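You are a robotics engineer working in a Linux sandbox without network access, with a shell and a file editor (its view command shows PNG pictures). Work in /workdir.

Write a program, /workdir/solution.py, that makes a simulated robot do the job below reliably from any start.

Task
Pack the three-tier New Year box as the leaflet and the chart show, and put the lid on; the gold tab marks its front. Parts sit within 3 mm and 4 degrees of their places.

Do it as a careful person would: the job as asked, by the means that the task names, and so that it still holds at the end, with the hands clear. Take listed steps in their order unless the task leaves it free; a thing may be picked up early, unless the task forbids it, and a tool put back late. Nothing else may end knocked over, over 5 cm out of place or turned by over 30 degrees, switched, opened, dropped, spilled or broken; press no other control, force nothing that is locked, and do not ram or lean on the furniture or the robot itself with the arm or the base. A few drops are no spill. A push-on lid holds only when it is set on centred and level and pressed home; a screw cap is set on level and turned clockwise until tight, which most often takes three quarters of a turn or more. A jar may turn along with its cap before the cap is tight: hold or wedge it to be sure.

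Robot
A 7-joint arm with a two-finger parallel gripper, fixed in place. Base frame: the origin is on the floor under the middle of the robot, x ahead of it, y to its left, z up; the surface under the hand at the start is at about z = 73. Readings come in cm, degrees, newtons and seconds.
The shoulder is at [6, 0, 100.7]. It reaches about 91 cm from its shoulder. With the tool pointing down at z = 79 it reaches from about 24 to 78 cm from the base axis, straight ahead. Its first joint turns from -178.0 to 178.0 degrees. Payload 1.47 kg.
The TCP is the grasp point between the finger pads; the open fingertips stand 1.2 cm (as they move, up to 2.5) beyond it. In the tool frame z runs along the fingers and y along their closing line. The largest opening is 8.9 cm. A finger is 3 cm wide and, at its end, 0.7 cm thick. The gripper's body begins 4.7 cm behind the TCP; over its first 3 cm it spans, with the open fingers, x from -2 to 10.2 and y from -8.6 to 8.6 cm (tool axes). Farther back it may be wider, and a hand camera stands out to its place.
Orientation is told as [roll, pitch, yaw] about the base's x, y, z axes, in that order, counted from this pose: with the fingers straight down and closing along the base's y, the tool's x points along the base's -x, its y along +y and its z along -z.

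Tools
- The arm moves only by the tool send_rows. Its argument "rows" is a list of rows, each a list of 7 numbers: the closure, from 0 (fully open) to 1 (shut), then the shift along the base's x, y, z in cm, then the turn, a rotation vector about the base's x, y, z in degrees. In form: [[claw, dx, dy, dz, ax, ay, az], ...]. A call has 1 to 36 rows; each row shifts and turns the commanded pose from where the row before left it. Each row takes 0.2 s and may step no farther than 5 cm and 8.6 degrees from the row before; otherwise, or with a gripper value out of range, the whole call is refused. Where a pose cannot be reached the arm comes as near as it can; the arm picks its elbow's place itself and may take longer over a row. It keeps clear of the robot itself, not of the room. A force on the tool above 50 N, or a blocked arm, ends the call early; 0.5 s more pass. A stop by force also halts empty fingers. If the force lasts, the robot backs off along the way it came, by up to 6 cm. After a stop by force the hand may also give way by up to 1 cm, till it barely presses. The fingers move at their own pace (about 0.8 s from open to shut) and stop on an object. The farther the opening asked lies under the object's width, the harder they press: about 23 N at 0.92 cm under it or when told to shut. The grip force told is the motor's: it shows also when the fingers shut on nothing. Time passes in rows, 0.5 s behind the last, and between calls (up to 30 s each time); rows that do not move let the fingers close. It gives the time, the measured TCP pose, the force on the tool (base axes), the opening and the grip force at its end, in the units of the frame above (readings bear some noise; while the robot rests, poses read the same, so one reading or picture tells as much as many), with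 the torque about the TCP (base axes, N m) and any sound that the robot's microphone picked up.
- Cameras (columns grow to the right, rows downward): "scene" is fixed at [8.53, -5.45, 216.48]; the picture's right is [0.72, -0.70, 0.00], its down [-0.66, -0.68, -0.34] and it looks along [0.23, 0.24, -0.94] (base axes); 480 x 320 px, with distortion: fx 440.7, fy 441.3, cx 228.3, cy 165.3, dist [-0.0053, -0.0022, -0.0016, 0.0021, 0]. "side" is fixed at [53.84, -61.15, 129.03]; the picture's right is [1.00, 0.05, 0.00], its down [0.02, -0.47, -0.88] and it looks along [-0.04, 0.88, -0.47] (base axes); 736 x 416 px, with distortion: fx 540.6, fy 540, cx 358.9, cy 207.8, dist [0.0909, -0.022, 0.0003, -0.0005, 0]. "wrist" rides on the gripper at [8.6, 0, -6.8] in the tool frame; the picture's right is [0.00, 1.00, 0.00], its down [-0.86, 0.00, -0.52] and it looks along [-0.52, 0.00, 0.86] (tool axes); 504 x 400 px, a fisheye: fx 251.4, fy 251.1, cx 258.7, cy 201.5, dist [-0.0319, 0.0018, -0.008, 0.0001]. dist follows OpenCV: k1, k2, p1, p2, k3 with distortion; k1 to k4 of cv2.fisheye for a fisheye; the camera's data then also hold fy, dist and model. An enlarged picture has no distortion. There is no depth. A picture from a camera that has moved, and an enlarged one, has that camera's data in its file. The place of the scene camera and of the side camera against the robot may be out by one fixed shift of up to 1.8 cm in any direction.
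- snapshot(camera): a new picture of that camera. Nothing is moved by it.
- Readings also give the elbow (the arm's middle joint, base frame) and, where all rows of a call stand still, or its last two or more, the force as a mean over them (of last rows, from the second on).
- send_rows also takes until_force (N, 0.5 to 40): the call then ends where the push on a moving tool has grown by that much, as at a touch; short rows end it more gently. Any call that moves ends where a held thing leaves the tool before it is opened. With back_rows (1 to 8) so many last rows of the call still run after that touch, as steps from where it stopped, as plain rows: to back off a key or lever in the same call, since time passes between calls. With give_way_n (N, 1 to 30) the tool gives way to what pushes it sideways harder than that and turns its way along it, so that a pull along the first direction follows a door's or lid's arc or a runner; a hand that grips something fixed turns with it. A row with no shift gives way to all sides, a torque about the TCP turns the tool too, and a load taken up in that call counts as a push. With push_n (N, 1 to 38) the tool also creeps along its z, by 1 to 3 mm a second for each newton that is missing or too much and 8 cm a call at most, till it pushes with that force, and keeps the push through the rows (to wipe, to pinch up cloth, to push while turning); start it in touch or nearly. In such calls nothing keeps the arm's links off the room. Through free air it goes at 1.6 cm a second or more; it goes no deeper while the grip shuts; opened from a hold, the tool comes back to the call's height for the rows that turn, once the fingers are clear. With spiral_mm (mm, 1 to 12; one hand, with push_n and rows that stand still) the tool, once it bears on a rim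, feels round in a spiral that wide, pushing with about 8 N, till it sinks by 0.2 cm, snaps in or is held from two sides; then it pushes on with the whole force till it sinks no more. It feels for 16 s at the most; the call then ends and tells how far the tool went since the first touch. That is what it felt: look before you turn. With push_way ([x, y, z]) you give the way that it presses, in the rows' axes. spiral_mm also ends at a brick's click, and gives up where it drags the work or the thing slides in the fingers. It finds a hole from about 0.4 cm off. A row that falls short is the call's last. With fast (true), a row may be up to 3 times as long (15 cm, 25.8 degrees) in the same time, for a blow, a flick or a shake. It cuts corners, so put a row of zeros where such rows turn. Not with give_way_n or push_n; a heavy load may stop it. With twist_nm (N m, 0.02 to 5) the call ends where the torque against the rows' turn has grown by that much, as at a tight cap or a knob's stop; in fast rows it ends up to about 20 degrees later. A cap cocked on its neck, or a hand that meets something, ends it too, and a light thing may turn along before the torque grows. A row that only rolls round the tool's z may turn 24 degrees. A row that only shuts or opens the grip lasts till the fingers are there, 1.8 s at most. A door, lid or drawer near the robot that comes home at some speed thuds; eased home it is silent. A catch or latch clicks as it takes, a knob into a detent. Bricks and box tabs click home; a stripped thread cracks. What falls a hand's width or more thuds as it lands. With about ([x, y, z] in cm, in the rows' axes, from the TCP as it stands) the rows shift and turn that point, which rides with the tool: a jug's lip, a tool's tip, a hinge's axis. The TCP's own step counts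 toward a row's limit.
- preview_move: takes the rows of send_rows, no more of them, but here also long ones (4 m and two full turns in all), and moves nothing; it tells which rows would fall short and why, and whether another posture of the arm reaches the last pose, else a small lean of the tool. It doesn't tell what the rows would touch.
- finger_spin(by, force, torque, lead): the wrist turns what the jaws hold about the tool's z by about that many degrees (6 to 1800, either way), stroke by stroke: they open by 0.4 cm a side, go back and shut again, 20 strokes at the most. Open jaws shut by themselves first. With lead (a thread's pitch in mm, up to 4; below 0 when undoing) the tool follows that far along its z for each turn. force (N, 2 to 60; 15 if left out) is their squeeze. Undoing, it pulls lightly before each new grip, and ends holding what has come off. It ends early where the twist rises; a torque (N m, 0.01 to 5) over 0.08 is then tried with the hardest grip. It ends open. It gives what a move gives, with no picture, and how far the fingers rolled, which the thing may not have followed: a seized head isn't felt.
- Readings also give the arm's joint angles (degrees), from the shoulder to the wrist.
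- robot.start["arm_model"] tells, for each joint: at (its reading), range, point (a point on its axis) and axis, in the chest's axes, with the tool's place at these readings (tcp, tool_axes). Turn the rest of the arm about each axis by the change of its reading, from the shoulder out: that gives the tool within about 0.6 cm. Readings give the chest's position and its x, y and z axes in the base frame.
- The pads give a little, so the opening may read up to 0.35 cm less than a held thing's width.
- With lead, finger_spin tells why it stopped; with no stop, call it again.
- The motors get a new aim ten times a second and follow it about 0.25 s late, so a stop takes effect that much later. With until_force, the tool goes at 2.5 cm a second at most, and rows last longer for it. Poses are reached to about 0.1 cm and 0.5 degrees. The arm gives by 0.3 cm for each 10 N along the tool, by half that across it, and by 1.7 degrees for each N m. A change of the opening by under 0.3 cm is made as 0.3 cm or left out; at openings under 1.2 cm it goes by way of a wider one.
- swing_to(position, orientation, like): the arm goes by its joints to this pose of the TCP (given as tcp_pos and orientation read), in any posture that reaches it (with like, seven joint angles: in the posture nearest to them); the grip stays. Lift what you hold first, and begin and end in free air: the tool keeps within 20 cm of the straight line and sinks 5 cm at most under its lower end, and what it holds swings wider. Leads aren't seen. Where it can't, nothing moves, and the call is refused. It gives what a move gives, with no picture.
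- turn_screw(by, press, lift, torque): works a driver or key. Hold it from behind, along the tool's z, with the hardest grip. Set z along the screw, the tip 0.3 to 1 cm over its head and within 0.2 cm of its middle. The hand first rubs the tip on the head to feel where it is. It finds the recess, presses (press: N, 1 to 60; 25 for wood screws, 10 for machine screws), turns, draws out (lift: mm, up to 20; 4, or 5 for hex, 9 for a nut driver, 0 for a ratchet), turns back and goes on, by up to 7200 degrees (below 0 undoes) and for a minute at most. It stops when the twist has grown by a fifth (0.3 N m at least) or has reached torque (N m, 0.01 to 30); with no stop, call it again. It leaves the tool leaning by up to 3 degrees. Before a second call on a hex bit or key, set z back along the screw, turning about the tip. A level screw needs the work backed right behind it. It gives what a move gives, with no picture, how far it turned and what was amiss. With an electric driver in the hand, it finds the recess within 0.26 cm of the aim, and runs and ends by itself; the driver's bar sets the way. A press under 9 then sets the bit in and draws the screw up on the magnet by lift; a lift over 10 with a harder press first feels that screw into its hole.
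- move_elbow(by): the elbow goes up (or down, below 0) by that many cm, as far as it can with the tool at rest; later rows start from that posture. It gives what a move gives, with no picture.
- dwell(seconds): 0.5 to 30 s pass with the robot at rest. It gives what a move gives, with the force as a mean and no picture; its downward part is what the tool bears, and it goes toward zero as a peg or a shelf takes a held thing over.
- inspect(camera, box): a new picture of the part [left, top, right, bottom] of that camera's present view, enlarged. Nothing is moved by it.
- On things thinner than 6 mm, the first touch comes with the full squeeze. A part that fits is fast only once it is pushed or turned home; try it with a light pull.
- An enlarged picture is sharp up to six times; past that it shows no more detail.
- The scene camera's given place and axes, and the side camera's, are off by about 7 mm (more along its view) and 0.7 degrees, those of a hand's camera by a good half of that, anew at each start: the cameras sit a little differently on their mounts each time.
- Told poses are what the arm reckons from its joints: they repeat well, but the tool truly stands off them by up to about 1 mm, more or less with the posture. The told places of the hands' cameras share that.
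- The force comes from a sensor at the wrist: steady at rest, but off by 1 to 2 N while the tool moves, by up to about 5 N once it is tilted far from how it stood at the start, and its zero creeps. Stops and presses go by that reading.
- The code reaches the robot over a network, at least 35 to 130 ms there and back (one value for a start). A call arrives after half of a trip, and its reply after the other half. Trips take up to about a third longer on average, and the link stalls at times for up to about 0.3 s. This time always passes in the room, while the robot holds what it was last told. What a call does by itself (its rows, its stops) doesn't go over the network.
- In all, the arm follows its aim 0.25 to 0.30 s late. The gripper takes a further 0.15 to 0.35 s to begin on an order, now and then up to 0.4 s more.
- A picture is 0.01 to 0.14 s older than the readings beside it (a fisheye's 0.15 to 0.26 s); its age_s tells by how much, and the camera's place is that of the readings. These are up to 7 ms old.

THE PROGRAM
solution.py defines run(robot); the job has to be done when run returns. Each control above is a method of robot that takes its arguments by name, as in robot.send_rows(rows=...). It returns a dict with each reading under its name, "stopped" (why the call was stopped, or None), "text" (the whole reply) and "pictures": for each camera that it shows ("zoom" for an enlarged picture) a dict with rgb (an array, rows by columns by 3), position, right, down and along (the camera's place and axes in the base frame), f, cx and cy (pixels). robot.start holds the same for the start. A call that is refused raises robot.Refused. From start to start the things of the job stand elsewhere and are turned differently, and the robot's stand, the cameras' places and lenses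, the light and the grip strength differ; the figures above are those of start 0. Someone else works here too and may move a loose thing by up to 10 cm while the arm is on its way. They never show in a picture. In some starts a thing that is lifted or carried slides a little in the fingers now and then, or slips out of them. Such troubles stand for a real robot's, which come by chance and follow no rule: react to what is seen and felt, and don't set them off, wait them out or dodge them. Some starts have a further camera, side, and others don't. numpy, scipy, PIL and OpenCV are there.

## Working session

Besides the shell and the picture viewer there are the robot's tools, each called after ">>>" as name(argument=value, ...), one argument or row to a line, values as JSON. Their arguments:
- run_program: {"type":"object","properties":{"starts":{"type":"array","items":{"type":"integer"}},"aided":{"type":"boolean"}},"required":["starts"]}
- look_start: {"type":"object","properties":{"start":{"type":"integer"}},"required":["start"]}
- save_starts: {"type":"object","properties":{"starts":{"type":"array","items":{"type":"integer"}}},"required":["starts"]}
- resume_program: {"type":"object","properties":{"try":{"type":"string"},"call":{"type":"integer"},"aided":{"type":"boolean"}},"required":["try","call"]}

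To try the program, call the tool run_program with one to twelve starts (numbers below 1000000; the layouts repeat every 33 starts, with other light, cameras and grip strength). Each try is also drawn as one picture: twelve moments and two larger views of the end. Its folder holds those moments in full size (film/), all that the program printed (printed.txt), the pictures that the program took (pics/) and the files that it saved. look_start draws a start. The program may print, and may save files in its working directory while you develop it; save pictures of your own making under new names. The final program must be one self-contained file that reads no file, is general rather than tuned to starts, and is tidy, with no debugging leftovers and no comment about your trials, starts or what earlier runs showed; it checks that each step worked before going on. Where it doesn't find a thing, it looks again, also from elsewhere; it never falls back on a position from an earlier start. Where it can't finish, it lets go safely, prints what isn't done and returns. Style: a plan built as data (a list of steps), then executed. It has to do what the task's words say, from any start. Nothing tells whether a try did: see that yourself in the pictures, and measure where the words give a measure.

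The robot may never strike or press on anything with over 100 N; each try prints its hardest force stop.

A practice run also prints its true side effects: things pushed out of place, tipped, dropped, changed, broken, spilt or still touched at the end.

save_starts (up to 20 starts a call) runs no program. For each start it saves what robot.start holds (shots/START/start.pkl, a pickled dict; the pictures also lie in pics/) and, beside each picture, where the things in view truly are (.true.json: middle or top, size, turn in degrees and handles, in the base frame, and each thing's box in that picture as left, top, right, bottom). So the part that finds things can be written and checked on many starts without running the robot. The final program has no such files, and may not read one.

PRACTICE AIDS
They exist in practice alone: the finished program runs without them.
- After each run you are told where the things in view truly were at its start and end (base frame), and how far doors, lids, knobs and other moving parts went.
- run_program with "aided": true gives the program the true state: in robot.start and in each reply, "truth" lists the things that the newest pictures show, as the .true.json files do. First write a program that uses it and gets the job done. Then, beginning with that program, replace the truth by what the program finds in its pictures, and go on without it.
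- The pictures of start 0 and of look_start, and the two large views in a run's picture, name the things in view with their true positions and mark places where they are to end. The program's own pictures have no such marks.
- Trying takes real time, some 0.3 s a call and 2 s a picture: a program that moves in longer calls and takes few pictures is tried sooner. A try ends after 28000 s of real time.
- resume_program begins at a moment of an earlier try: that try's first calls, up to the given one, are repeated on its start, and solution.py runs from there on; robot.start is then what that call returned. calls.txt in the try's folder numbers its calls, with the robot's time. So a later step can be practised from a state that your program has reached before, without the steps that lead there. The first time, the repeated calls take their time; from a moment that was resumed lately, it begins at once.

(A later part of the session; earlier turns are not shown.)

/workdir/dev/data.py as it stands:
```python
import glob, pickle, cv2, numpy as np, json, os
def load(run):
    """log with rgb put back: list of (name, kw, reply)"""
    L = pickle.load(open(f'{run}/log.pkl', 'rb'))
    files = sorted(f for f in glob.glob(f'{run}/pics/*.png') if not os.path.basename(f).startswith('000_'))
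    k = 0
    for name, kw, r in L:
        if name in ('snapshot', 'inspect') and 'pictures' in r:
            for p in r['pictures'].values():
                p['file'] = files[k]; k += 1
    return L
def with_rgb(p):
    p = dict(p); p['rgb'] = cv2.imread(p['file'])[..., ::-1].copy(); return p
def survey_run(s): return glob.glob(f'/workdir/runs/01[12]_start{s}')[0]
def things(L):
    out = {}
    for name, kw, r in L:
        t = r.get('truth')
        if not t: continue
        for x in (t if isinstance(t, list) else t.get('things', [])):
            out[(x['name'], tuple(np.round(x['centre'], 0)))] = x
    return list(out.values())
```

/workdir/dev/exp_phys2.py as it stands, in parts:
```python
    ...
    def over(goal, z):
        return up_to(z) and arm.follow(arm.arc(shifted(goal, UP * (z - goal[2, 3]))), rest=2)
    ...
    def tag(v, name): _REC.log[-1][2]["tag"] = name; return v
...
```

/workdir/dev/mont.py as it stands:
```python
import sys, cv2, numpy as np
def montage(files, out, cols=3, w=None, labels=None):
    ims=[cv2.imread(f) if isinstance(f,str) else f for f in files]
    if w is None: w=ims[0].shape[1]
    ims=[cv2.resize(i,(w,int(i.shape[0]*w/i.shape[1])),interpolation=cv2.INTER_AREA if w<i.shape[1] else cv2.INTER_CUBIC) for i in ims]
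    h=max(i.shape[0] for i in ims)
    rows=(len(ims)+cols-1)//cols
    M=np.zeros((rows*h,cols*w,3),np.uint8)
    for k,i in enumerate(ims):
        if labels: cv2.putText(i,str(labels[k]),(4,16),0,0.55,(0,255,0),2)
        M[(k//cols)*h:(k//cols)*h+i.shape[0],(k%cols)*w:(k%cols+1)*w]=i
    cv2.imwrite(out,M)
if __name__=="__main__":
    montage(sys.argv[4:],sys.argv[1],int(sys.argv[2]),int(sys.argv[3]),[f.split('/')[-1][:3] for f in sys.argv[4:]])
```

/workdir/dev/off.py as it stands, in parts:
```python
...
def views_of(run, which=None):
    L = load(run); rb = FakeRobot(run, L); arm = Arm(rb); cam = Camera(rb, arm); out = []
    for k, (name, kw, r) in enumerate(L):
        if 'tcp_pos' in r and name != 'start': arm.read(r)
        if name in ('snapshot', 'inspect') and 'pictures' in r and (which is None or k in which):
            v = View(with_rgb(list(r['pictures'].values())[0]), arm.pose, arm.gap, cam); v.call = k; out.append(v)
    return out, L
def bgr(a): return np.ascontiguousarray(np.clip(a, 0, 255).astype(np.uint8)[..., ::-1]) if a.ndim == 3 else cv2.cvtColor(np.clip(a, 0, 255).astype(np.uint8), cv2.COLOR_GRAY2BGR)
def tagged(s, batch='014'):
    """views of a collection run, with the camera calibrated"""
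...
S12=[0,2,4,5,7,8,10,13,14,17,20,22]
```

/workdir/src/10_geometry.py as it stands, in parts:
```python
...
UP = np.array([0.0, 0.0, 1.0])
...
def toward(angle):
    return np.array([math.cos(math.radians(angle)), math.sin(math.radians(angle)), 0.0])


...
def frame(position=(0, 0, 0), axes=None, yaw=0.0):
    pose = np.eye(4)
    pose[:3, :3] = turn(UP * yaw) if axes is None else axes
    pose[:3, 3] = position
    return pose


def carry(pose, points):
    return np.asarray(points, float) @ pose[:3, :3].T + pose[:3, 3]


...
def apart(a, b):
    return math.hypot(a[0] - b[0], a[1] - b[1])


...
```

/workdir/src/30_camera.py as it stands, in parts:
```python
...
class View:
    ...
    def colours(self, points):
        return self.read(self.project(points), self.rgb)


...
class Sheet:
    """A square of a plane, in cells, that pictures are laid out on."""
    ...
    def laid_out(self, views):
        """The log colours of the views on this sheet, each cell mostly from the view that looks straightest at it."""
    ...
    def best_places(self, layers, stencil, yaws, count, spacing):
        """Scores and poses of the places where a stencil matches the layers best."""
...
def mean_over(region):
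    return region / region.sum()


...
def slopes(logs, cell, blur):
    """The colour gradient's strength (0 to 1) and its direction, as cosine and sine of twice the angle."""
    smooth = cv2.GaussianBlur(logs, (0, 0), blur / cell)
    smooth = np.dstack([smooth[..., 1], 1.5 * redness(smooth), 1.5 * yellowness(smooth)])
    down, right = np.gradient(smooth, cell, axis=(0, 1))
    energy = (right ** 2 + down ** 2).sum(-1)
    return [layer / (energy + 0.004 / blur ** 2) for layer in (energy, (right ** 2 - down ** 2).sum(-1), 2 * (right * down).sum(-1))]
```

View /workdir/view/m.png

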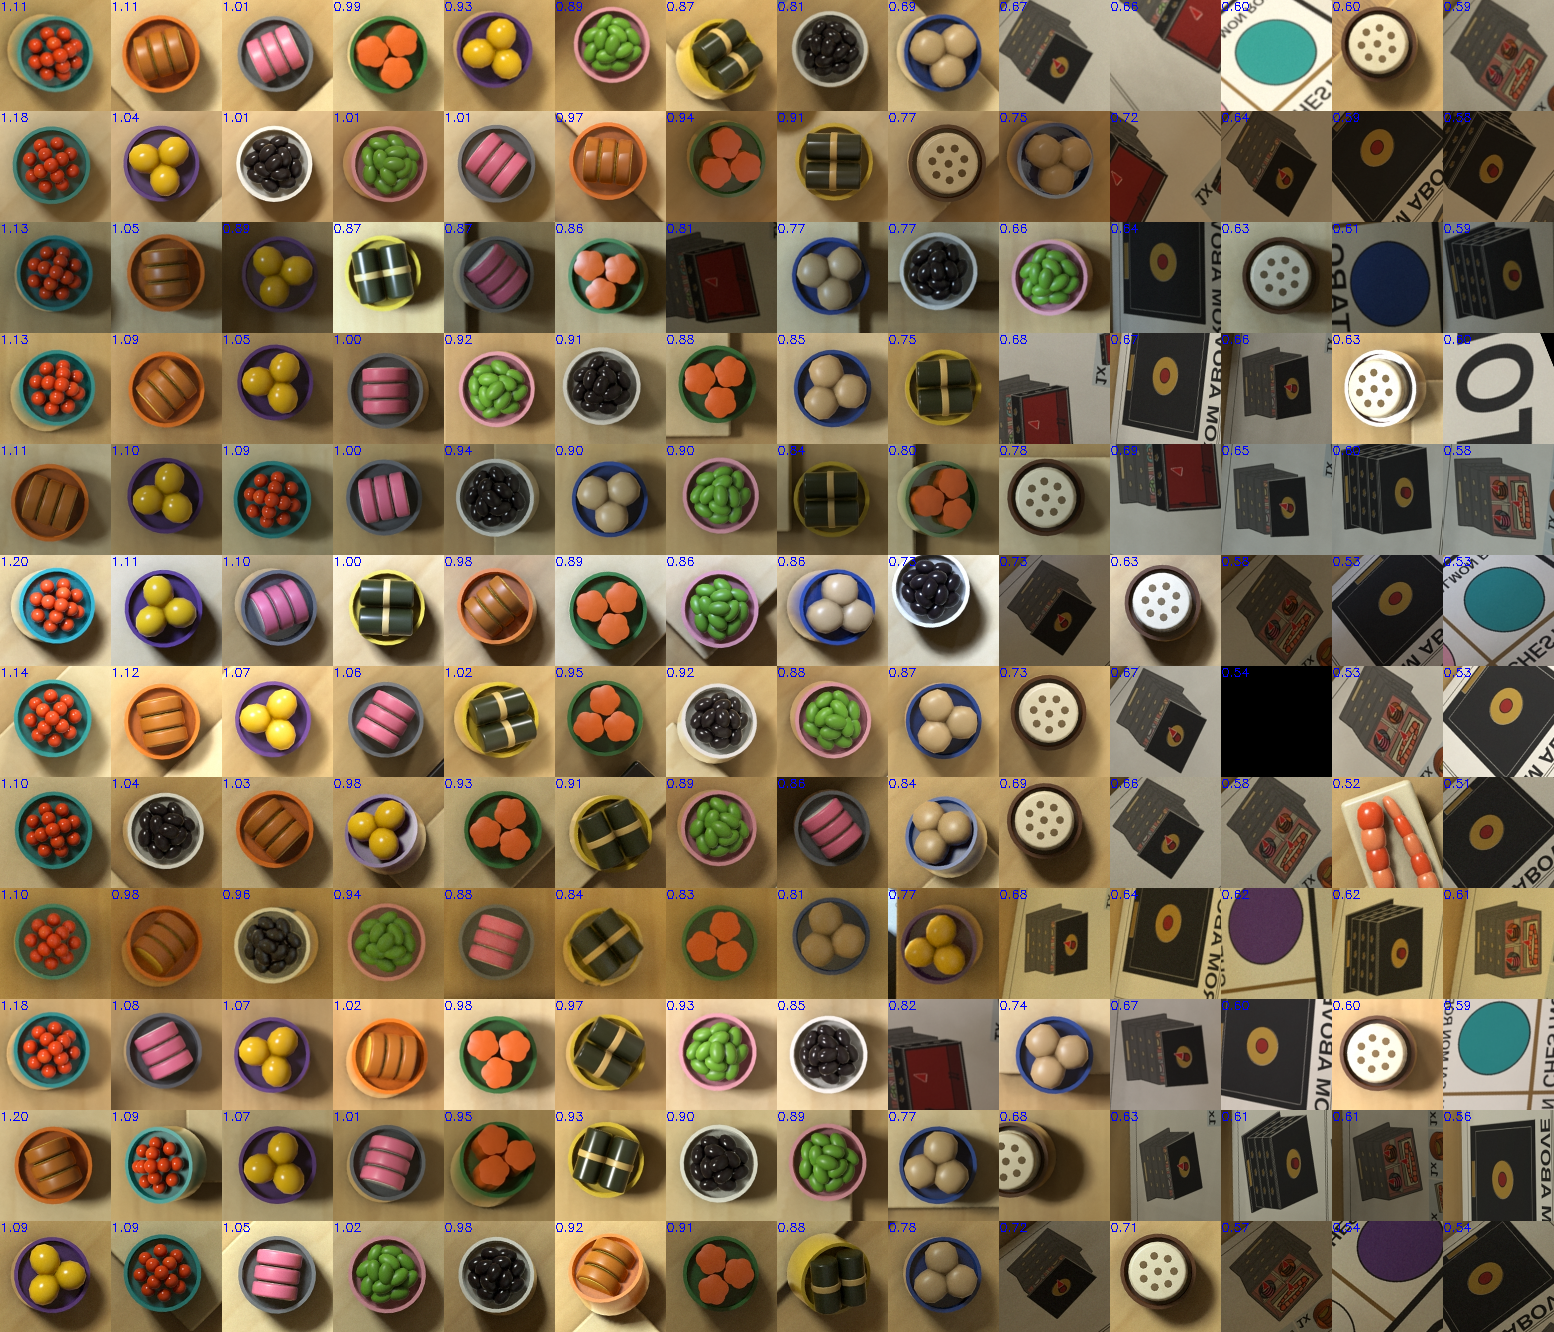

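```bash
cd /workdir/runs && for r in 003_start0 005_start0 007_start0 008_start1 009_start1 010_start4; do echo "== $r"; wc -l $r/solution.py $r/calls.txt | head -2; grep -v '^$' $r/printed.txt | head -12 | cut -c1-200; done
```

```text
== 003_start0
  5 003_start0/solution.py
  7 003_start0/calls.txt
2.55 times; it has an f, cx and cy of its own {'zoom': ((416, 736, 3), {'position': array([ 53.84, -61.15, 129.03]), 'right': array([0.999 , 0.0451, 0.    ]), 'down': array([ 0.0214, -0.4743, -0.8801]
2.32 times; it has an f, cx and cy of its own {'zoom': ((416, 736, 3), {'position': array([ 53.84, -61.15, 129.03]), 'right': array([0.999 , 0.0451, 0.    ]), 'down': array([ 0.0214, -0.4743, -0.8801]
3.37 times; it has an f, cx and cy of its own {'zoom': ((320, 480, 3), {'position': array([  8.53,  -5.45, 216.48]), 'right': array([ 0.7171, -0.697 ,  0.    ]), 'down': array([-0.6567, -0.6756, -0.33
3.70 times; it has an f, cx and cy of its own {'zoom': ((320, 480, 3), {'position': array([  8.53,  -5.45, 216.48]), 'right': array([ 0.7171, -0.697 ,  0.    ]), 'down': array([-0.6567, -0.6756, -0.33
4.56 times; it has an f, cx and cy of its own {'zoom': ((320, 480, 3), {'position': array([  8.53,  -5.45, 216.48]), 'right': array([ 0.7171, -0.697 ,  0.    ]), 'down': array([-0.6567, -0.6756, -0.33
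3.96 times; it has an f, cx and cy of its own {'zoom': ((416, 736, 3), {'position': array([ 53.84, -61.15, 129.03]), 'right': array([0.999 , 0.0451, 0.    ]), 'down': array([ 0.0214, -0.4743, -0.8801]
3.96 times; it has an f, cx and cy of its own {'zoom': ((416, 736, 3), {'position': array([ 53.84, -61.15, 129.03]), 'right': array([0.999 , 0.0451, 0.    ]), 'down': array([ 0.0214, -0.4743, -0.8801]
['Refused', '__class__', '__delattr__', '__dict__', '__dir__', '__doc__', '__eq__', '__firstlineno__', '__format__', '__ge__', '__getattr__', '__getattribute__', '__getstate__', '__gt__', '__hash__', 
== 005_start0
  37 005_start0/solution.py
   6 005_start0/calls.txt
/workdir/runs/005_start0 ['.link', 'solution.py', 'printed.txt', 'pics'] 2
go [ 40  30 100] -> [39.97, 29.96, 99.96] [0.2, 0.2, 39.2] F [-0.1, -0.1, 0.1] M [0.01, -0.02, 0.0] gap 8.88 0.0 q [73.9, -5.0, -31.5, 116.2, -2.6, 68.2, -175.8] None t 1.8 real 1.0 []
time: 1.8
tcp_pos: [39.97, 29.96, 99.96]
orientation: [0.2, 0.2, 39.2]
contact_force: [-0.1, -0.1, 0.1]
moment: [0.01, -0.02, 0.0]
finger_gap: 8.88
grasp_force: 0.0
joint angles: [73.9, -5.0, -31.5, 116.2, -2.6, 68.2, -175.8]
elbow: [9.19, 1.11, 130.31]
joints allow a turn about the tool's z of: [350.0, 0.0]
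== 007_start0
 101 007_start0/solution.py
  91 007_start0/calls.txt
go [45.43 31.53 98.2 ] -> [45.48, 31.52, 98.12] [-0.1, 0.2, -51.0] F [0.0, 0.1, -0.1] M [-0.02, 0.0, 0.01] gap 8.88 0.0 q [42.9, 6.3, -4.7, 107.0, 0.8, 66.8, -91.1] None t 2.1 real 1.2 []
go None -> [45.44, 31.54, 98.14] [0.0, 0.2, -50.9] F [-0.1, 0.0, 0.0] M [0.0, -0.02, 0.0] gap 8.88 0.2 q [43.0, 6.2, -4.6, 107.1, 0.8, 66.7, -91.1] None t 2.9 real 0.4 []
zoom wrist [45.05 32.   79.  ] [154, 58, 364, 225] 1.94 times; it has an f, cx and cy of its own
go [44.99 31.4  98.2 ] -> [44.97, 31.45, 98.23] [0.1, -0.1, -96.1] F [-0.1, 0.0, -0.1] M [0.0, -0.02, 0.01] gap 8.88 0.0 q [44.1, 5.4, -5.4, 108.0, 0.4, 66.6, -45.3] None t 4.8 real 1.0 []
go None -> [44.97, 31.46, 98.24] [0.1, 0.0, -95.9] F [0.0, 0.1, 0.1] M [0.0, 0.0, 0.0] gap 8.88 0.0 q [44.1, 5.4, -5.4, 108.0, 0.4, 66.6, -45.5] None t 5.5 real 0.4 []
zoom wrist [45.05 32.   79.  ] [154, 58, 364, 224] 1.94 times; it has an f, cx and cy of its own
go [44.58 31.62 98.2 ] -> [44.63, 31.6, 98.24] [-0.2, 0.0, -141.3] F [-0.1, -0.1, 0.1] M [0.02, -0.01, 0.0] gap 8.88 0.1 q [45.0, 5.1, -6.1, 108.4, 0.8, 66.6, 0.0] None t 7.3 real 1.0 []
go None -> [44.64, 31.59, 98.23] [-0.2, 0.0, -141.1] F [-0.1, -0.1, 0.0] M [0.02, -0.01, 0.01] gap 8.88 0.0 q [45.0, 5.1, -6.1, 108.4, 0.8, 66.6, -0.2] None t 8.1 real 0.4 []
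zoom wrist [45.05 32.   79.  ] [154, 57, 364, 224] 1.93 times; it has an f, cx and cy of its own
go [44.45 32.06 98.2 ] -> [44.46, 32.06, 98.15] [-0.1, -0.1, 173.7] F [0.0, -0.1, 0.0] M [0.02, -0.01, 0.0] gap 8.88 0.1 q [46.1, 5.5, -6.7, 108.1, 0.9, 66.5, 45.4] None t 9.9 real 0.9 []
go None -> [44.44, 32.05, 98.13] [-0.1, -0.1, 173.9] F [-0.2, -0.2, 0.1] M [0.04, -0.03, 0.0] gap 8.88 0.0 q [46.1, 5.4, -6.7, 108.1, 0.9, 66.5, 45.3] None t 10.7 real 0.4 []
zoom wrist [45.05 32.   79.  ] [154, 57, 364, 224] 1.93 times; it has an f, cx and cy of its own
== 008_start1
  99 008_start1/solution.py
  91 008_start1/calls.txt
go [51.04  0.1  98.2 ] -> [51.06, 0.02, 98.23] [-0.1, 0.3, -86.0] F [-0.5, 0.2, 0.4] M [-0.03, -0.06, 0.0] gap 8.88 0.0 q [13.7, -4.2, -13.4, 118.9, -0.8, 65.2, -93.4] None t 2.8 real 1.6 []
go None -> [51.05, 0.06, 98.26] [0.0, 0.2, -85.8] F [-0.3, 0.1, 0.2] M [-0.01, -0.03, -0.01] gap 8.88 0.0 q [13.7, -4.3, -13.4, 119.0, -0.9, 65.2, -93.4] None t 3.6 real 0.5 []
zoom wrist [51.   0.7 79. ] [153, 56, 363, 223] 1.93 times; it has an f, cx and cy of its own
go [50.73  0.36 98.23] -> [50.69, 0.41, 98.2] [0.0, 0.1, -140.1] F [-0.1, 0.1, 0.1] M [-0.01, -0.02, 0.0] gap 8.88 0.1 q [11.6, -4.9, -10.7, 119.8, -0.9, 64.9, -38.6] None t 5.7 real 1.1 []
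go [50.4   0.66 98.2 ] -> [50.43, 0.59, 98.22] [0.0, 0.1, -176.2] F [-0.2, 0.2, 0.1] M [-0.02, -0.03, 0.0] gap 8.88 0.0 q [10.0, -5.5, -8.9, 120.5, -0.9, 64.8, -2.4] None t 7.3 real 1.1 []
go None -> [50.43, 0.59, 98.22] [0.0, 0.1, -176.0] F [0.0, 0.3, 0.1] M [-0.05, 0.0, 0.0] gap 8.88 0.1 q [10.0, -5.5, -8.9, 120.5, -0.9, 64.8, -2.5] None t 8.2 real 0.5 []
zoom wrist [51.   0.7 79. ] [152, 57, 362, 223] 1.93 times; it has an f, cx and cy of its own
go [50.69  0.94 98.21] -> [50.68, 0.99, 98.2] [0.0, 0.1, 130.1] F [-0.2, 0.5, -0.1] M [-0.08, -0.02, 0.0] gap 8.88 0.1 q [7.6, -4.9, -6.1, 119.9, -0.6, 64.9, 51.7] None t 10.3 real 1.1 []
go [50.96  1.3  98.2 ] -> [51.02, 1.24, 98.25] [0.1, -0.2, 94.0] F [-0.2, 0.5, 0.4] M [-0.07, -0.03, 0.0] gap 8.88 0.1 q [6.2, -4.1, -4.6, 118.9, -0.1, 65.3, 87.7] None t 11.9 real 0.9 []
go None -> [50.98, 1.25, 98.26] [0.1, -0.2, 94.1] F [-0.4, 0.5, 0.3] M [-0.07, -0.07, 0.0] gap 8.88 0.1 q [6.2, -4.2, -4.6, 119.0, -0.1, 65.2, 87.6] None t 12.7 real 0.6 []
zoom wrist [51.   0.7 79. ] [153, 56, 363, 223] 1.93 times; it has an f, cx and cy of its own
go [ 58.38   1.22 105.2 ] -> [58.42, 1.3, 105.21] [-0.1, -0.2, -176.3] F [-0.3, 0.5, 0.3] M [-0.08, -0.04, 0.0] gap 8.88 0.0 q [4.4, 9.1, -3.4, 91.8, 0.6, 79.2, -2.7] None t 15.8 real 1.6 []
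== 009_start1
 105 009_start1/solution.py
 187 009_start1/calls.txt
time: 3.5
tcp_pos: [50.0, -0.06, 100.01]
orientation: [0.0, -0.2, 179.8]
contact_force: [0.2, 0.2, -0.1]
moment: [-0.01, 0.03, -0.01]
finger_gap: 8.88
grasp_force: 0.0
joint angles: [1.4, -6.6, -1.5, 118.7, -0.1, 68.1, 0.2]
elbow: [7.9, -0.12, 130.4]
chest position: [-0.01, -0.02, 100.7]
chest axes: [[1.0, 0.0, 0.0], [0.0, 1.0, 0.0], [0.0, 0.0, 1.0]]
RAW zero [ 0.02 -0.02  0.01] [ 0.   0.2 -0. ] [1.5, -6.6, -1.4, 118.7, -0.2, 68.1, 0.1]
== 010_start4
 209 010_start4/solution.py
  17 010_start4/calls.txt
[-16.0, -5.4, 0.6, 104.4, 0.0, 81.1, -0.1]
100 [41.4, -4.7, 56.6, 106.4, 5.7, 52.3, -3.8] [-0.06  0.04  0.04]
elbow [41.4, -4.7, 56.6, 106.4, 5.7, 52.3, -3.8]
75 [29.9, -3.7, 43.7, 106.7, 4.0, 52.1, -2.6] [-0.01 -0.04 -0.06]
50 [18.2, -3.2, 30.9, 106.7, 2.6, 51.9, -2.1] [-0.02 -0.03  0.05]
25 [6.4, -2.8, 18.2, 106.7, 0.9, 52.0, -0.4] [-0.03  0.   -0.04]
0 [-5.4, -2.6, 5.3, 106.5, 0.5, 52.0, -0.6] [0.03 0.01 0.06]
elbow [-5.4, -2.6, 5.3, 106.5, 0.5, 52.0, -0.6]
-25 [-17.3, -2.7, -7.6, 106.9, -0.3, 51.9, 0.3] [-0.07 -0.   -0.06]
-45 [-26.8, -2.6, -17.8, 106.5, -1.2, 51.9, 1.0] [ 0.06 -0.06  0.04]
real time 15 s, cpu 1 s, 18 calls
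```

```bash
cd /workdir/runs && tail -n 50 009_start1/solution.py | head -48; grep -v '^$' 009_start1/printed.txt | grep -v '^go \|^zoom' | tail -40 | cut -c1-170; grep -v '^$' 009_start1/printed.txt | grep 'stop' | cut -c1-260 | head -30
```

```text
    j_now = cur + wrap(azim(a.p) - hc - cur)
    j_new = wrap(azim(p) - h)
    turn = (azim(p) - j_new) - (azim(a.p) - j_now)
    if abs(turn) > 90:
        a.go((a.p + np.array(p)) / 2, turn=turn*0.6)
    return a.go(p, heading_R(h), **kw)
LOG=[]
def shot(a, tag, P=None, half=None, cam="wrist"):
    c = zoom_on(a, P, half, cam) if P is not None else a.r.snapshot(camera=cam)["pictures"][cam]
    LOG.append(dict(tag=tag, cam=c, tcp=a.p.copy(), R=a.R.copy(), gap=a.last["finger_gap"], q=a.last["joint angles"]))
    pickle.dump(LOG, open("log.pkl", "wb"))
def view(a, P, h, back, up):
    d = np.array([math.cos(math.radians(h)), math.sin(math.radians(h)), 0])
    goh(a, np.array(P) + d * (back - 8.6) + [0, 0, up - 6.8], h); a.go()
def run(robot):
    a = Arm(robot)
    r=a.take(robot.swing_to(position=[50,0,100],orientation=[0,0,180],like=[0,5,0,105,0,70,0])); print(r["text"])
    rng=np.random.default_rng(0)
    P0=np.array([50,0,100.]); R0_=heading_R(0); cp=P0.copy(); cR=R0_.copy()
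    def raw(rows,tag,**kw):
        nonlocal cp,cR
        for x in rows: cp=cp+x[:3]; cR=Rot.from_rotvec(np.radians(x[3:])).as_matrix()@cR
        r=a.take(robot.send_rows(rows=[[0]+[float(v) for v in x] for x in rows],**kw)); print("RAW",tag,np.round(a.p-cp,2),np.round(np.degrees(Rot.from_matrix(a.R@cR.T).as_rotvec()),1),r["joint angles"])
    Z=np.zeros(6)
    raw([Z],"zero")
    for k in range(12): raw([np.r_[0,0,0,0,0,0.15]],"yaw+")
    for k in range(8): raw([np.r_[0,0,0,0,0,-0.15]],"yaw-")
    for k in range(12): raw([np.r_[0,0.03,0,0,0,0]],"y+")
    for k in range(8): raw([np.r_[0,-0.03,0,0,0,0]],"y-")
    for amp in (0.3,1,):
      for k in range(6):
        raw([np.r_[rng.uniform(-2,2,3),0,0,rng.uniform(-5,5)],Z],"move")
        d=np.r_[rng.choice([-1,1],3)*0.5,rng.choice([-1,1],3)*2]*amp
        raw([d,Z,-d,Z],f"wiggle{amp}")
        d=np.r_[0.3,0.3,0.3,1,1,1]*amp
        raw([d,-1.7*d,1.15*d,-0.7*d,0.35*d,-0.1*d,Z],f"ring{amp}")
    B=np.array([51.82,0.79,80]); h=4.04
    for hh,back,up in ((94,8,25),(4,8,25),(-86,8,25),(4,16,32),(-40,2,24)):
        view(a,B,hh,back,up); shot(a,"B",np.array(B)-[0,0,1],105)
    # push the rear tier from outside
    T=np.array([63.7,23.5,78.8]); yaw=167.0
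    u=-np.array([math.cos(math.radians(yaw-90)),math.sin(math.radians(yaw-90)),0])
    a.go(claw=1.0)
    goh(a,T+u*10.5+[0,0,18],yaw-180); 
    view(a,T,yaw-180,8,22); shot(a,"T",T,120)
    for d,stop in ((0.5,8.2),(0.8,8.2),(1.2,8.2),(1.7,8.2),(2.5,8.2),(3.3,8.2),(3.9,8.2),(4.5,8.2)):
        goh(a,T+u*11.5+[0,0,8],yaw-180); a.go(T+u*11.5+[0,0,2.5-d]); a.go(T+u*9.5+[0,0,2.5-d],step=0.5); a.go(T+u*stop+[0,0,2.5-d],step=0.1); a.go()
        shot(a,f"push{d}")
RAW y- [-0.01 -0.04  0.01] [-0.   0.2 -0.1] [1.6, -6.6, -1.3, 118.7, -0.2, 68.1, -0.1]
RAW y- [-0.02 -0.01  0.  ] [-0.   0.2 -0.1] [1.6, -6.6, -1.3, 118.7, -0.2, 68.1, -0.1]
RAW y- [-0.02  0.02  0.  ] [-0.   0.2 -0.1] [1.6, -6.6, -1.3, 118.7, -0.2, 68.1, -0.1]
RAW y- [-0.02  0.05  0.  ] [-0.   0.2 -0.1] [1.6, -6.6, -1.3, 118.7, -0.2, 68.1, -0.1]
RAW move [-0.01 -0.02 -0.05] [0.  0.1 0. ] [0.8, -5.0, -1.8, 120.1, -0.2, 64.9, 3.3]
RAW wiggle0.3 [-0.02  0.   -0.02] [-0. -0.  0.] [0.8, -5.1, -1.8, 120.2, -0.2, 64.9, 3.3]
RAW ring0.3 [-0.01 -0.01  0.01] [-0. -0.  0.] [0.8, -5.1, -1.8, 120.1, -0.2, 64.9, 3.3]
RAW move [0.03 0.01 0.01] [ 0.   0.1 -0.1] [1.1, -3.8, -1.8, 115.9, -0.1, 68.0, 0.5]
RAW wiggle0.3 [-0.07 -0.01 -0.01] [ 0.2  0.1 -0. ] [1.0, -3.9, -1.8, 116.0, 0.0, 68.0, 0.3]
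RAW ring0.3 [-0.03  0.02 -0.03] [-0.  -0.  -0.1] [1.1, -4.0, -1.8, 116.1, -0.1, 67.9, 0.5]
RAW move [ 0.04  0.01 -0.02] [-0. -0. -0.] [0.3, -2.5, -2.6, 112.1, -0.1, 70.4, -1.6]
RAW wiggle0.3 [-0.01 -0.01 -0.05] [-0.1 -0.1 -0.1] [0.3, -2.6, -2.6, 112.3, -0.2, 70.3, -1.4]
RAW ring0.3 [ 0.01  0.03 -0.03] [-0.1  0.  -0. ] [0.3, -2.6, -2.6, 112.2, -0.2, 70.4, -1.4]
RAW move [0.01 0.01 0.03] [-0.1 -0.1 -0.2] [0.7, -5.6, -2.2, 114.5, -0.3, 71.1, -1.6]
RAW wiggle0.3 [ 0.05 -0.01  0.01] [0.1 0.  0.1] [0.7, -5.5, -2.2, 114.3, -0.2, 71.2, -2.1]
RAW ring0.3 [ 0.04  0.01 -0.05] [0.1 0.  0.1] [0.7, -5.5, -2.2, 114.4, -0.2, 71.1, -2.1]
RAW move [ 0.01 -0.04  0.05] [ 0.1 -0.1 -0.1] [1.0, -4.4, -1.8, 111.9, -0.1, 72.4, 0.0]
RAW wiggle0.3 [-0.01 -0.03  0.  ] [ 0.1 -0.1 -0.2] [1.0, -4.4, -1.8, 112.0, 0.0, 72.4, 0.0]
RAW ring0.3 [-0.01 -0.04  0.  ] [ 0.1 -0.  -0.2] [1.0, -4.4, -1.8, 111.9, 0.0, 72.4, 0.0]
RAW move [-0.01 -0.    0.03] [ 0.1  0.  -0.2] [1.1, -6.0, -1.9, 111.1, -0.1, 74.9, -4.3]
RAW wiggle0.3 [0.03 0.02 0.  ] [ 0.2 -0.1 -0.1] [1.1, -6.0, -2.0, 111.1, 0.0, 74.8, -4.5]
RAW ring0.3 [-0.   -0.01  0.03] [ 0.  -0.1 -0.1] [1.1, -6.1, -1.9, 111.2, -0.2, 74.7, -4.3]
RAW move [-0.01 -0.04  0.03] [ 0.  -0.2 -0.3] [0.9, -5.3, -2.6, 111.1, -0.2, 74.0, -8.9]
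RAW wiggle1 [-0.03 -0.01  0.04] [ 0.  -0.2 -0.1] [0.9, -5.4, -2.5, 111.2, -0.2, 74.0, -9.1]
RAW ring1 [-0.04  0.    0.01] [ 0.1 -0.1  0.1] [0.9, -5.2, -2.5, 111.0, -0.1, 74.2, -9.3]
RAW move [0.03 0.04 0.02] [ 0.1 -0.1 -0.2] [1.7, -2.5, -1.9, 109.7, 0.0, 72.7, -11.4]
RAW wiggle1 [-0.01 -0.06  0.05] [-0.2  0.1 -0.2] [1.7, -2.5, -1.8, 109.6, -0.3, 72.9, -11.2]
RAW ring1 [0.05 0.04 0.04] [ 0.  -0.1 -0.1] [1.7, -2.5, -1.9, 109.7, -0.1, 72.7, -11.5]
RAW move [-0.04 -0.07  0.02] [ 0.  -0.1  0.1] [2.2, -2.9, -1.1, 111.9, 0.0, 70.8, -5.8]
RAW wiggle1 [-0.03 -0.08 -0.  ] [ 0.  -0.1 -0. ] [2.2, -2.8, -1.0, 111.9, 0.0, 70.8, -5.7]
RAW ring1 [ 0.01  0.   -0.02] [-0.1 -0.2 -0.1] [2.2, -2.8, -1.0, 111.9, -0.1, 70.7, -5.4]
RAW move [ 0.   -0.06 -0.  ] [-0.1 -0.2  0.2] [1.7, -2.3, -1.5, 110.2, -0.2, 71.9, -3.8]
RAW wiggle1 [-0.03 -0.03  0.01] [-0.3 -0.2 -0.3] [1.7, -2.5, -1.3, 110.4, -0.3, 71.8, -3.2]
RAW ring1 [0.02 0.03 0.03] [-0.1 -0.1  0.1] [1.7, -2.2, -1.4, 110.0, -0.2, 72.1, -3.6]
RAW move [ 0.02 -0.   -0.04] [ 0. -0.  0.] [2.7, -1.1, -0.4, 109.2, -0.1, 71.9, -6.1]
RAW wiggle1 [ 0.03 -0.01  0.01] [ 0.  -0.2 -0.1] [2.7, -1.2, -0.4, 109.3, 0.0, 71.7, -6.1]
RAW ring1 [ 0.01 -0.01 -0.  ] [ 0.  -0.2 -0.1] [2.7, -1.2, -0.4, 109.3, 0.0, 71.7, -6.1]
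RAW move [ 0.07  0.01 -0.  ] [ 0.  -0.2 -0. ] [3.7, 2.9, 0.6, 104.8, 0.0, 72.1, -6.7]
RAW wiggle1 [-0.03 -0.04  0.02] [ 0.  -0.2  0.1] [3.6, 2.7, 0.6, 105.0, 0.0, 72.1, -6.8]
RAW ring1 [ 0.02 -0.03 -0.02] [ 0.  -0.1 -0. ] [3.6, 2.9, 0.6, 104.9, 0.0, 72.1, -6.7]
```

```bash
cd /workdir && cat dev/meas5.py; cd dev; python3 meas5.py 2>&1 | tail -12; ls ../runs/009_start1/film ../runs/006_start0/pics | head -60
```

```text
from meas import *
W[:]=pickle.load(open('/workdir/runs/009_start1/log.pkl','rb'))
x=calib('tcp',range(5),x0=[51.8,0.7,80,-86],verbose=False); he=x[5:]
def fit(l,x):
    C=cam(l,he,'tcp'); rgb=l['cam']['rgb'].astype('f4'); img=rgb[...,0]-rgb[...,1]
    for reach in (20,6,4):
        P,T=square(7.32); F=pose(x); uv,n,s,d=edges(img,C,F(P),F(T)-F(0*T),reach)
        sg=np.sign(((proj(C,x[:3])-uv)*n).sum(1))[:,None]; k=(d*sg).argmax(1); uv=uv+n*s[k][:,None]
        x=least_squares(lambda x:((proj(C,pose(x)(P))-uv)*n).sum(1),x,loss='soft_l1',f_scale=.3).x
    return x
t=np.array([63.7,23.5,78.8,167.]); last=None
for l in W[5:]:
    if l['tag']=='T':
        t=fit(l,t); u=np.array([math.cos(math.radians(t[3]+90)),math.sin(math.radians(t[3]+90)),0])
        print(np.round(t,2), '' if last is None else f"{last['tag']} tcp below rim {78.8-last['tcp'][2]:.2f} half-thickness {(last['tcp']-t[:3])@u-7.8:.2f}")
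    else: last=l
[ 63.67  23.51  78.85 166.91] 
[ 63.72  23.68  78.84 166.8 ] push0.5 tcp below rim -1.94 half-thickness 0.68
[ 63.73  23.71  78.83 166.87] push0.8 tcp below rim -1.79 half-thickness 0.66
[ 63.94  24.43  78.85 166.85] push1.2 tcp below rim -1.30 half-thickness 1.28
[ 63.94  24.45  78.86 166.85] push1.7 tcp below rim -0.80 half-thickness 1.44
[ 63.94  24.43  78.85 166.85] push2.5 tcp below rim 0.08 half-thickness 1.51
[ 63.93  24.44  78.84 166.86] push3.3 tcp below rim 0.85 half-thickness 1.39
[ 63.93  24.45  78.84 166.82] push3.9 tcp below rim 1.42 half-thickness 1.42
[ 64.    24.6   78.86 166.95] push4.5 tcp below rim 1.96 half-thickness 1.65
../runs/006_start0/pics:
000_scene.json
000_scene.png
000_side.json
000_side.png
000_wrist.json
000_wrist.png
001_zoom.json
001_zoom.png
003_wrist.json
003_wrist.png
004_zoom.json
004_zoom.png
005_zoom.json
005_zoom.png
006_zoom.json
006_zoom.png
007_zoom.json
007_zoom.png
008_zoom.json
008_zoom.png
009_zoom.json
009_zoom.png
010_zoom.json
010_zoom.png
011_zoom.json
011_zoom.png
012_zoom.json
012_zoom.png
013_zoom.json
013_zoom.png
014_zoom.json
014_zoom.png
015_zoom.json
015_zoom.png
019_zoom.json
019_zoom.png
024_zoom.json
024_zoom.png
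026_zoom.json
026_zoom.png
033_zoom.json
033_zoom.png
038_zoom.json
038_zoom.png
042_zoom.json
042_zoom.png
043_wrist.json
043_wrist.png

../runs/009_start1/film:
00_0s.png
01_17s.png
02_33s.png
03_50s.png
04_68s.png
05_86s.png
06_100s.png
07_119s.png
08_142s.png
```

```bash
cd /workdir/dev && cat > t9.py <<'EOF'
from off import *
R=pickle.load(open('/workdir/view/over.pkl','rb'))
def ring(view,pose,r0,r1,h):
    P=np.array([[toward(a)*r+UP*h for a in range(0,360,6)] for r in np.linspace(r0,r1,7)])
    return np.log(view.colours(carry(pose,P)).reshape(-1,3)+10)
out=[]
for s in S12:
    V,L,bot=tagged(s); B={v.call:v for v in V}
    for ss,call,p,sup,sc,name in R:
        if ss!=s: continue
        v=B[call]
        food=ring(v,p,0.5,1.4,0.8); rim=ring(v,p,2.13,2.27,0); wood=ring(v,p,3.6,4.4,-2.0)
        sh=Sheet(frame(p[:3,3]),3.0,0.08)
        out.append(dict(s=s,call=call,sup=sup,sc=sc,name=name,food=food,rim=rim,wood=wood,im=bgr(v.colours(sh.points)),coarse=v.tag[2]))
pickle.dump(out,open('/workdir/view/cupfeat.pkl','wb'))
EOF
python3 t9.py; cat > t10.py <<'EOF'
from off import *
D=pickle.load(open('/workdir/view/cupfeat.pkl','rb'))
def ch(l): return np.c_[l[:,1],l[:,0]-l[:,1],l[:,1]-l[:,2]]
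for d in D:
    w=ch(d['wood']); d['w']=np.median(w[w[:,0]>=np.median(w[:,0])],0)
    d['f']=np.median(ch(d['food']),0)-d['w']; d['r']=np.median(ch(d['rim']),0)-d['w']; d['tex']=d['food'].std(0).mean()
np.set_printoptions(precision=2,suppress=True,linewidth=200)
for d in D:
    if d['s'] in (4,8,14): print(d['s'],d['name'][:6].ljust(6),'sup %.2f sc %.2f'%(d['sup'],d['sc']),'w',d['w'],'f',d['f'],'r',d['r'],'tex %.2f'%d['tex'])
EOF
python3 t10.py
```

```text
4 kelp r sup 0.67 sc 0.76 w [5.51 0.   0.17] f [-1.1  -0.12  0.12] r [-0.06  0.    0.55] tex 0.71
4 taro c sup 0.92 sc 0.87 w [ 5.22 -0.01  0.13] f [-0.4   0.07  0.08] r [-0.96 -0.31 -0.73] tex 0.34
4        sup 0.97 sc 0.92 w [4.91 0.07 0.29] f [-1.07  0.84  0.2 ] r [-0.24 -0.87 -0.33] tex 0.45
4        sup 0.88 sc 0.83 w [5.16 0.05 0.21] f [-0.22 -0.51  0.65] r [-0.1   0.18 -0.36] tex 0.33
4 lotus  sup 0.55 sc 0.79 w [ 5.1  -0.    0.15] f [ 0.   -0.04 -0.09] r [-1.05  0.21  0.07] tex 0.30
4        sup 0.75 sc 0.87 w [5.14 0.   0.15] f [-0.87  0.37  0.48] r [-0.58  0.49  0.55] tex 0.40
4        sup 0.98 sc 0.75 w [4.83 0.02 0.18] f [-0.6   0.53 -0.39] r [-0.34 -0.07 -0.17] tex 0.26
4 black  sup 0.67 sc 0.79 w [4.97 0.01 0.17] f [-1.46  0.03 -0.15] r [ 0.22 -0.09 -0.2 ] tex 0.50
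4        sup 0.33 sc 0.54 w [4.74 0.02 0.14] f [-1.02 -0.32 -0.6 ] r [-1.01 -0.22 -0.5 ] tex 0.04
4 carrot sup 0.93 sc 0.85 w [5.2  0.03 0.19] f [-0.4   0.51  0.24] r [-0.23 -0.51  0.1 ] tex 0.48
4 chestn sup 0.99 sc 0.86 w [4.52 0.12 0.32] f [0.08 0.08 0.92] r [-0.52  0.1  -0.66] tex 0.38
4        sup 0.28 sc 0.32 w [4.8  0.   0.09] f [-1.29 -0.02 -0.08] r [-1.3  -0.03 -0.09] tex 0.37
4        sup 0.49 sc 0.44 w [4.5  0.07 0.21] f [-1.5   0.75  0.06] r [-1.23  0.12  0.05] tex 0.29
4        sup 0.37 sc 0.28 w [ 4.84 -0.02  0.06] f [-1.39  0.   -0.03] r [-1.15 -0.01 -0.02] tex 0.32
8        sup 0.94 sc 0.92 w [5.45 0.08 0.2 ] f [-1.07  0.81  0.27] r [-0.15 -1.13 -0.33] tex 0.58
8 kelp r sup 0.84 sc 0.81 w [5.53 0.04 0.11] f [-1.12 -0.15  0.14] r [-0.03 -0.    0.53] tex 0.64
8 taro c sup 0.90 sc 0.85 w [5.33 0.09 0.2 ] f [-0.17 -0.01 -0.06] r [-0.84 -0.48 -0.92] tex 0.37
8 chestn sup 0.88 sc 0.89 w [5.46 0.01 0.04] f [-0.33  0.14  1.25] r [-1.07  0.25 -0.77] tex 0.55
8 carrot sup 0.89 sc 0.87 w [5.45 0.02 0.07] f [-0.69  0.62  0.48] r [-0.54 -0.64  0.3 ] tex 0.42
8 black  sup 0.52 sc 0.71 w [5.53 0.01 0.06] f [-1.77  0.05 -0.21] r [ 0.04 -0.03 -0.06] tex 0.50
8        sup 0.97 sc 0.85 w [5.21 0.09 0.2 ] f [-0.55  0.44 -0.52] r [-0.4  -0.16 -0.36] tex 0.36
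8        sup 0.82 sc 0.82 w [5.43 0.03 0.07] f [-0.45 -0.47  0.75] r [-0.33  0.24 -0.27] tex 0.40
8        sup 0.47 sc 0.81 w [ 5.24 -0.01 -0.04] f [-0.51 -0.86 -0.02] r [-0.74 -0.3  -0.02] tex 0.03
8        sup 0.97 sc 0.83 w [5.3  0.08 0.15] f [-0.58  0.31  0.48] r [-0.27  0.34  0.26] tex 0.41
8 lotus  sup 0.82 sc 0.78 w [5.33 0.07 0.14] f [ 0.19 -0.09 -0.15] r [-0.82  0.14 -0.07] tex 0.25
8        sup 0.20 sc 0.30 w [ 5.01  0.01 -0.01] f [-1.46  0.03  0.01] r [-1.47  0.   -0.02] tex 0.36
8        sup 0.26 sc 0.32 w [4.68 0.11 0.2 ] f [-0.84  0.01 -0.02] r [-0.68 -0.01 -0.01] tex 0.42
8        sup 0.49 sc 0.33 w [4.58 0.12 0.25] f [-0.77  0.11  0.05] r [-0.77  0.03  0.02] tex 0.29
14        sup 1.00 sc 0.74 w [4.89 0.25 0.62] f [-0.28  0.39 -0.55] r [-0.25 -0.17 -0.35] tex 0.19
14        sup 0.95 sc 0.80 w [4.8  0.27 0.64] f [-0.42  0.23  0.13] r [-0.26  0.35  0.33] tex 0.23
14        sup 0.78 sc 0.76 w [4.96 0.21 0.55] f [-0.22 -0.48  0.46] r [-0.11  0.19 -0.33] tex 0.22
14 kelp r sup 0.93 sc 0.64 w [4.94 0.25 0.63] f [-0.77 -0.17 -0.08] r [-0.01 -0.04  0.28] tex 0.51
14 chestn sup 0.99 sc 0.86 w [4.71 0.26 0.6 ] f [0.08 0.04 0.71] r [-0.42  0.01 -0.61] tex 0.37
14 taro c sup 0.98 sc 0.84 w [4.97 0.18 0.54] f [-0.25  0.04 -0.05] r [-0.66 -0.19 -0.58] tex 0.19
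14        sup 0.99 sc 0.88 w [4.96 0.23 0.62] f [-0.89  0.73 -0.  ] r [-0.1  -0.68 -0.32] tex 0.36
14        sup 0.33 sc 0.55 w [5.21 0.09 0.3 ] f [-1.1   0.31 -0.67] r [-1.1   0.27 -0.6 ] tex 0.03
14 carrot sup 0.97 sc 0.79 w [4.86 0.24 0.65] f [-0.41  0.52  0.23] r [-0.26 -0.45  0.01] tex 0.18
14 black  sup 0.95 sc 0.81 w [4.88 0.25 0.65] f [-0.99 -0.12 -0.39] r [ 0.39 -0.17 -0.34] tex 0.47
14        sup 0.31 sc 0.35 w [5.22 0.1  0.34] f [-1.41  0.01 -0.02] r [-1.4   0.01 -0.02] tex 0.34
14        sup 0.41 sc 0.29 w [5.22 0.11 0.36] f [-1.36  0.01 -0.02] r [-1.34  0.01 -0.02] tex 0.34
14        sup 0.33 sc 0.31 w [5.15 0.11 0.38] f [-1.35  0.02 -0.01] r [-0.75  0.01 -0.01] tex 0.39
14        sup 0.50 sc 0.36 w [5.22 0.11 0.39] f [-0.76  0.25  0.08] r [-0.76  0.03  0.01] tex 0.27
```

```bash
cd /workdir/dev && cat >> t10.py <<'EOF'
print('-----')
PR={'taro':[-0.27,0.03,0,-0.8,-0.33,-0.75],'carrot':[-0.5,0.55,0.3,-0.35,-0.53,0.13],'lotus':[0.1,-0.06,-0.12,-0.9,0.17,0],'kelp':[-1,-0.15,0.06,-0.03,-0.01,0.45],
'black':[-1.4,0,-0.25,0.2,-0.1,-0.2],'chestn':[-0.05,0.09,0.95,-0.65,0.12,-0.68],'green':[-0.3,-0.49,0.62,-0.18,0.2,-0.32],'roe':[-1,0.8,0.15,-0.15,-0.9,-0.33],'fish':[-0.48,0.45,-0.49,-0.33,-0.13,-0.3],'egg':[-0.62,0.3,0.36,-0.37,0.39,0.38]}
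N=list(PR); P=np.array([PR[n] for n in N]); W=np.array([0.5,1,1,0.25,0.7,0.6])
G=[d for d in D if d['sc']>0.5 and d['tex']>0.09]
X=np.array([np.r_[d['f'],d['r']] for d in G])
for it in range(3):
    C=np.linalg.norm((X[:,None]-P[None])*W,axis=-1); k=C.argmin(1)
    P=np.array([np.median(X[k==j],0) for j in range(10)])
for j,n in enumerate(N): print(n,(k==j).sum(),P[j],X[k==j].std(0))
S=np.sort(C,1)
for i in np.argsort(S[:,1]-S[:,0])[:8]: print(G[i]['s'],G[i]['name'],N[k[i]],N[np.argsort(C[i])[1]],S[i,:2],'sc %.2f'%G[i]['sc'])
print('worst',[(G[i]['s'],N[k[i]],round(S[i,0],2)) for i in np.argsort(-S[:,0])[:8]])
print('low sc',[(G[i]['s'],N[k[i]],round(G[i]['sc'],2),round(G[i]['sup'],2)) for i in np.argsort([g['sc'] for g in G])[:10]])
print('rejected',[(d['s'],round(d['sc'],2),round(float(d['tex']),2)) for d in sorted([d for d in D if not(d['sc']>0.5 and d['tex']>0.09)],key=lambda d:-d['sc'])[:14]])
for s in S12: print(s,sorted(k[i] for i in range(len(G)) if G[i]['s']==s)==list(range(10)),end=' ')
EOF
python3 t10.py | sed -n '/-----/,$p'
```

```text
-----
taro 12 [-0.19  0.02 -0.02 -0.8  -0.34 -0.75] [0.09 0.03 0.06 0.27 0.08 0.13]
carrot 12 [-0.55  0.59  0.37 -0.4  -0.58  0.17] [0.11 0.05 0.13 0.11 0.11 0.1 ]
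lotus 11 [ 0.18 -0.11 -0.19 -0.9   0.15 -0.07] [0.09 0.04 0.08 0.36 0.1  0.1 ]
kelp 12 [-1.06 -0.16  0.06 -0.06 -0.01  0.59] [0.15 0.04 0.07 0.18 0.03 0.11]
black 12 [-1.44 -0.01 -0.22  0.22 -0.12 -0.25] [0.19 0.05 0.07 0.1  0.04 0.08]
chestn 12 [-0.04  0.07  1.06 -0.8   0.16 -0.79] [0.11 0.03 0.17 0.24 0.08 0.13]
green 12 [-0.2  -0.51  0.58 -0.09  0.18 -0.38] [0.11 0.03 0.09 0.11 0.03 0.06]
roe 12 [-1.07  0.84  0.27 -0.17 -0.87 -0.31] [0.14 0.05 0.1  0.13 0.14 0.07]
fish 12 [-0.43  0.44 -0.52 -0.36 -0.17 -0.36] [0.12 0.05 0.06 0.09 0.04 0.07]
egg 12 [-0.63  0.36  0.48 -0.41  0.42  0.52] [0.13 0.05 0.11 0.13 0.08 0.13]
5 lotus root cup lotus taro [0.41 0.55] sc 0.73
2 carrot cup carrot fish [0.45 0.59] sc 0.80
14  egg kelp [0.41 0.59] sc 0.80
14  roe carrot [0.34 0.53] sc 0.88
14 chestnut cup chestn green [0.4  0.62] sc 0.86
14 kelp roll cup kelp black [0.27 0.52] sc 0.64
13 taro cup taro lotus [0.23 0.48] sc 0.73
2 taro cup taro lotus [0.24 0.5 ] sc 0.83
worst [(2, 'carrot', np.float64(0.45)), (14, 'egg', np.float64(0.41)), (5, 'lotus', np.float64(0.41)), (14, 'chestn', np.float64(0.4)), (10, 'chestn', np.float64(0.34)), (14, 'roe', np.float64(0.34)), (14, 'black', np.float64(0.31)), (13, 'chestn', np.float64(0.3))]
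low sc [(22, 'kelp', 0.55, np.float64(0.79)), (0, 'kelp', 0.61, np.float64(0.6)), (22, 'egg', 0.62, np.float64(0.8)), (20, 'lotus', 0.63, np.float64(0.98)), (14, 'kelp', 0.64, np.float64(0.93)), (8, 'black', 0.71, np.float64(0.52)), (10, 'black', 0.72, np.float64(0.88)), (13, 'taro', 0.73, np.float64(0.96)), (5, 'lotus', 0.73, np.float64(0.7)), (10, 'kelp', 0.74, np.float64(0.83))]
rejected [(8, 0.81, 0.03), (0, 0.8, 0.01), (17, 0.7, 0.01), (14, 0.55, 0.03), (4, 0.54, 0.04), (22, 0.53, 0.04), (7, 0.46, 0.23), (5, 0.45, 0.57), (17, 0.45, 0.22), (4, 0.44, 0.29), (0, 0.4, 0.23), (2, 0.39, 0.15), (5, 0.38, 0.19), (5, 0.36, 0.33)]
0 True 2 True 4 True 5 True 7 True 8 True 10 True 13 True 14 False 17 True 20 True 22 True 
```

```bash
cd /workdir/dev && cat > mos.py <<'EOF'
from off import *
# cache survey mosaics for stencil work
out={}
for key,run in [(('a',s),survey_run(s)) for s in range(23)]+[(('b',s),f'/workdir/runs/014_start{s}') for s in S12]:
    if key[0]=='a': V,L=views_of(run); T=things(L)
    else: V,L,bot=tagged(key[1]); V=[v for v in V if v.tag=='survey']; T=things(L[:28])
    sh=Sheet(frame((35,20,76.1)),84,0.25); out[key]=(sh.laid_out(V).astype(np.float16),T)
pickle.dump(out,open('/workdir/view/mos.pkl','wb'))
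EOF
time python3 mos.py; cat > t11.py <<'EOF'
from off import *
D=pickle.load(open('/workdir/view/mos.pkl','rb'))
sh=Sheet(frame((35,20,76.1)),84,0.25)
def masked(T,p):
    for t in T:
        if 'cup' in t['name']: continue
        l=np.abs(carry(np.linalg.inv(frame(t['centre'],yaw=t['yaw'])),p[:3,3])[:2])-np.array(t['size'][:2])/2
        if l.max()<(2.0 if 'divider' in t['name'] else 1.5): return True
def mk(r0,r1,a,b,o0,o1):
    def st(x,y):
        radius, angle = np.hypot(x, y), 2 * np.arctan2(y, x)
        ring = mean_over((radius > r0) & (radius < r1))
        return [a * mean_over(radius < 1.5) - b * mean_over((radius > o0) & (radius < o1)), ring * np.cos(angle), ring * np.sin(angle)]
    return st
for blur,args in [(0.2,(1.9,2.7,0.5,0.7,3.6,6)),(0.2,(1.4,2.7,0.5,0.7,3.6,6)),(0.2,(1.4,2.7,0.3,0.5,3.6,6)),(0.3,(1.4,2.7,0.3,0.5,3.6,6)),(0.2,(1.6,2.6,0.3,0.7,3.4,5)),(0.15,(1.6,2.6,0.4,0.7,3.4,7))]:
    W=[]
    for key,(M,T) in D.items():
        P=[(s,p) for s,p in sh.best_places(slopes(M.astype('f4'),0.25,blur),mk(*args),[0],26,4) if not masked(T,p)]
        r=[min([(k,P[k][0]) for k in range(len(P)) if apart(P[k][1][:3,3],t['centre'])<2.2]+[(99,0)])+(t['name'][:5],) for t in T if 'cup' in t['name']]
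        W.append((max(r),key,P[11][0] if len(P)>11 else 0))
    W.sort(reverse=True); print(blur,args,[(w[0][0],round(w[0][1],2),w[0][2],w[1][1]) for w in W[:7]],'min true %.2f'%min(w[0][1] for w in W),'12th %.2f'%np.median([w[2] for w in W]))
EOF
time python3 t11.py
```

```text
0.2 (1.9, 2.7, 0.5, 0.7, 3.6, 6) [(99, 0, 'lotus', 20), (99, 0, 'lotus', 20), (99, 0, 'lotus', 17), (99, 0, 'lotus', 13), (99, 0, 'lotus', 9), (99, 0, 'lotus', 8), (99, 0, 'lotus', 0)] min true 0.00 12th 0.61
0.2 (1.4, 2.7, 0.5, 0.7, 3.6, 6) [(99, 0, 'lotus', 20), (99, 0, 'lotus', 20), (99, 0, 'lotus', 17), (99, 0, 'lotus', 15), (99, 0, 'lotus', 13), (99, 0, 'lotus', 9), (99, 0, 'lotus', 8)] min true 0.00 12th 0.58
0.2 (1.4, 2.7, 0.3, 0.5, 3.6, 6) [(99, 0, 'taro ', 17), (99, 0, 'lotus', 20), (99, 0, 'lotus', 13), (99, 0, 'lotus', 9), (99, 0, 'lotus', 8), (99, 0, 'lotus', 0), (99, 0, 'carro', 4)] min true 0.00 12th 0.54
0.3 (1.4, 2.7, 0.3, 0.5, 3.6, 6) [(99, 0, 'taro ', 4), (99, 0, 'taro ', 20), (99, 0, 'taro ', 17), (99, 0, 'taro ', 15), (99, 0, 'taro ', 4), (99, 0, 'lotus', 20), (99, 0, 'lotus', 13)] min true 0.00 12th 0.61
0.2 (1.6, 2.6, 0.3, 0.7, 3.4, 5) [(99, 0, 'taro ', 17), (99, 0, 'lotus', 20), (99, 0, 'lotus', 9), (99, 0, 'lotus', 8), (99, 0, 'lotus', 0), (99, 0, 'carro', 3), (22, 0.38, 'lotus', 15)] min true 0.00 12th 0.51
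0.15 (1.6, 2.6, 0.4, 0.7, 3.4, 7) [(99, 0, 'lotus', 20), (99, 0, 'lotus', 17), (99, 0, 'lotus', 9), (99, 0, 'lotus', 8), (22, 0.35, 'lotus', 14), (19, 0.4, 'lotus', 15), (19, 0.31, 'lotus', 13)] min true 0.00 12th 0.51
real	0m45.945s
user	0m44.501s
sys	0m2.684s

real	1m25.451s
user	1m24.007s
sys	0m1.502s
```

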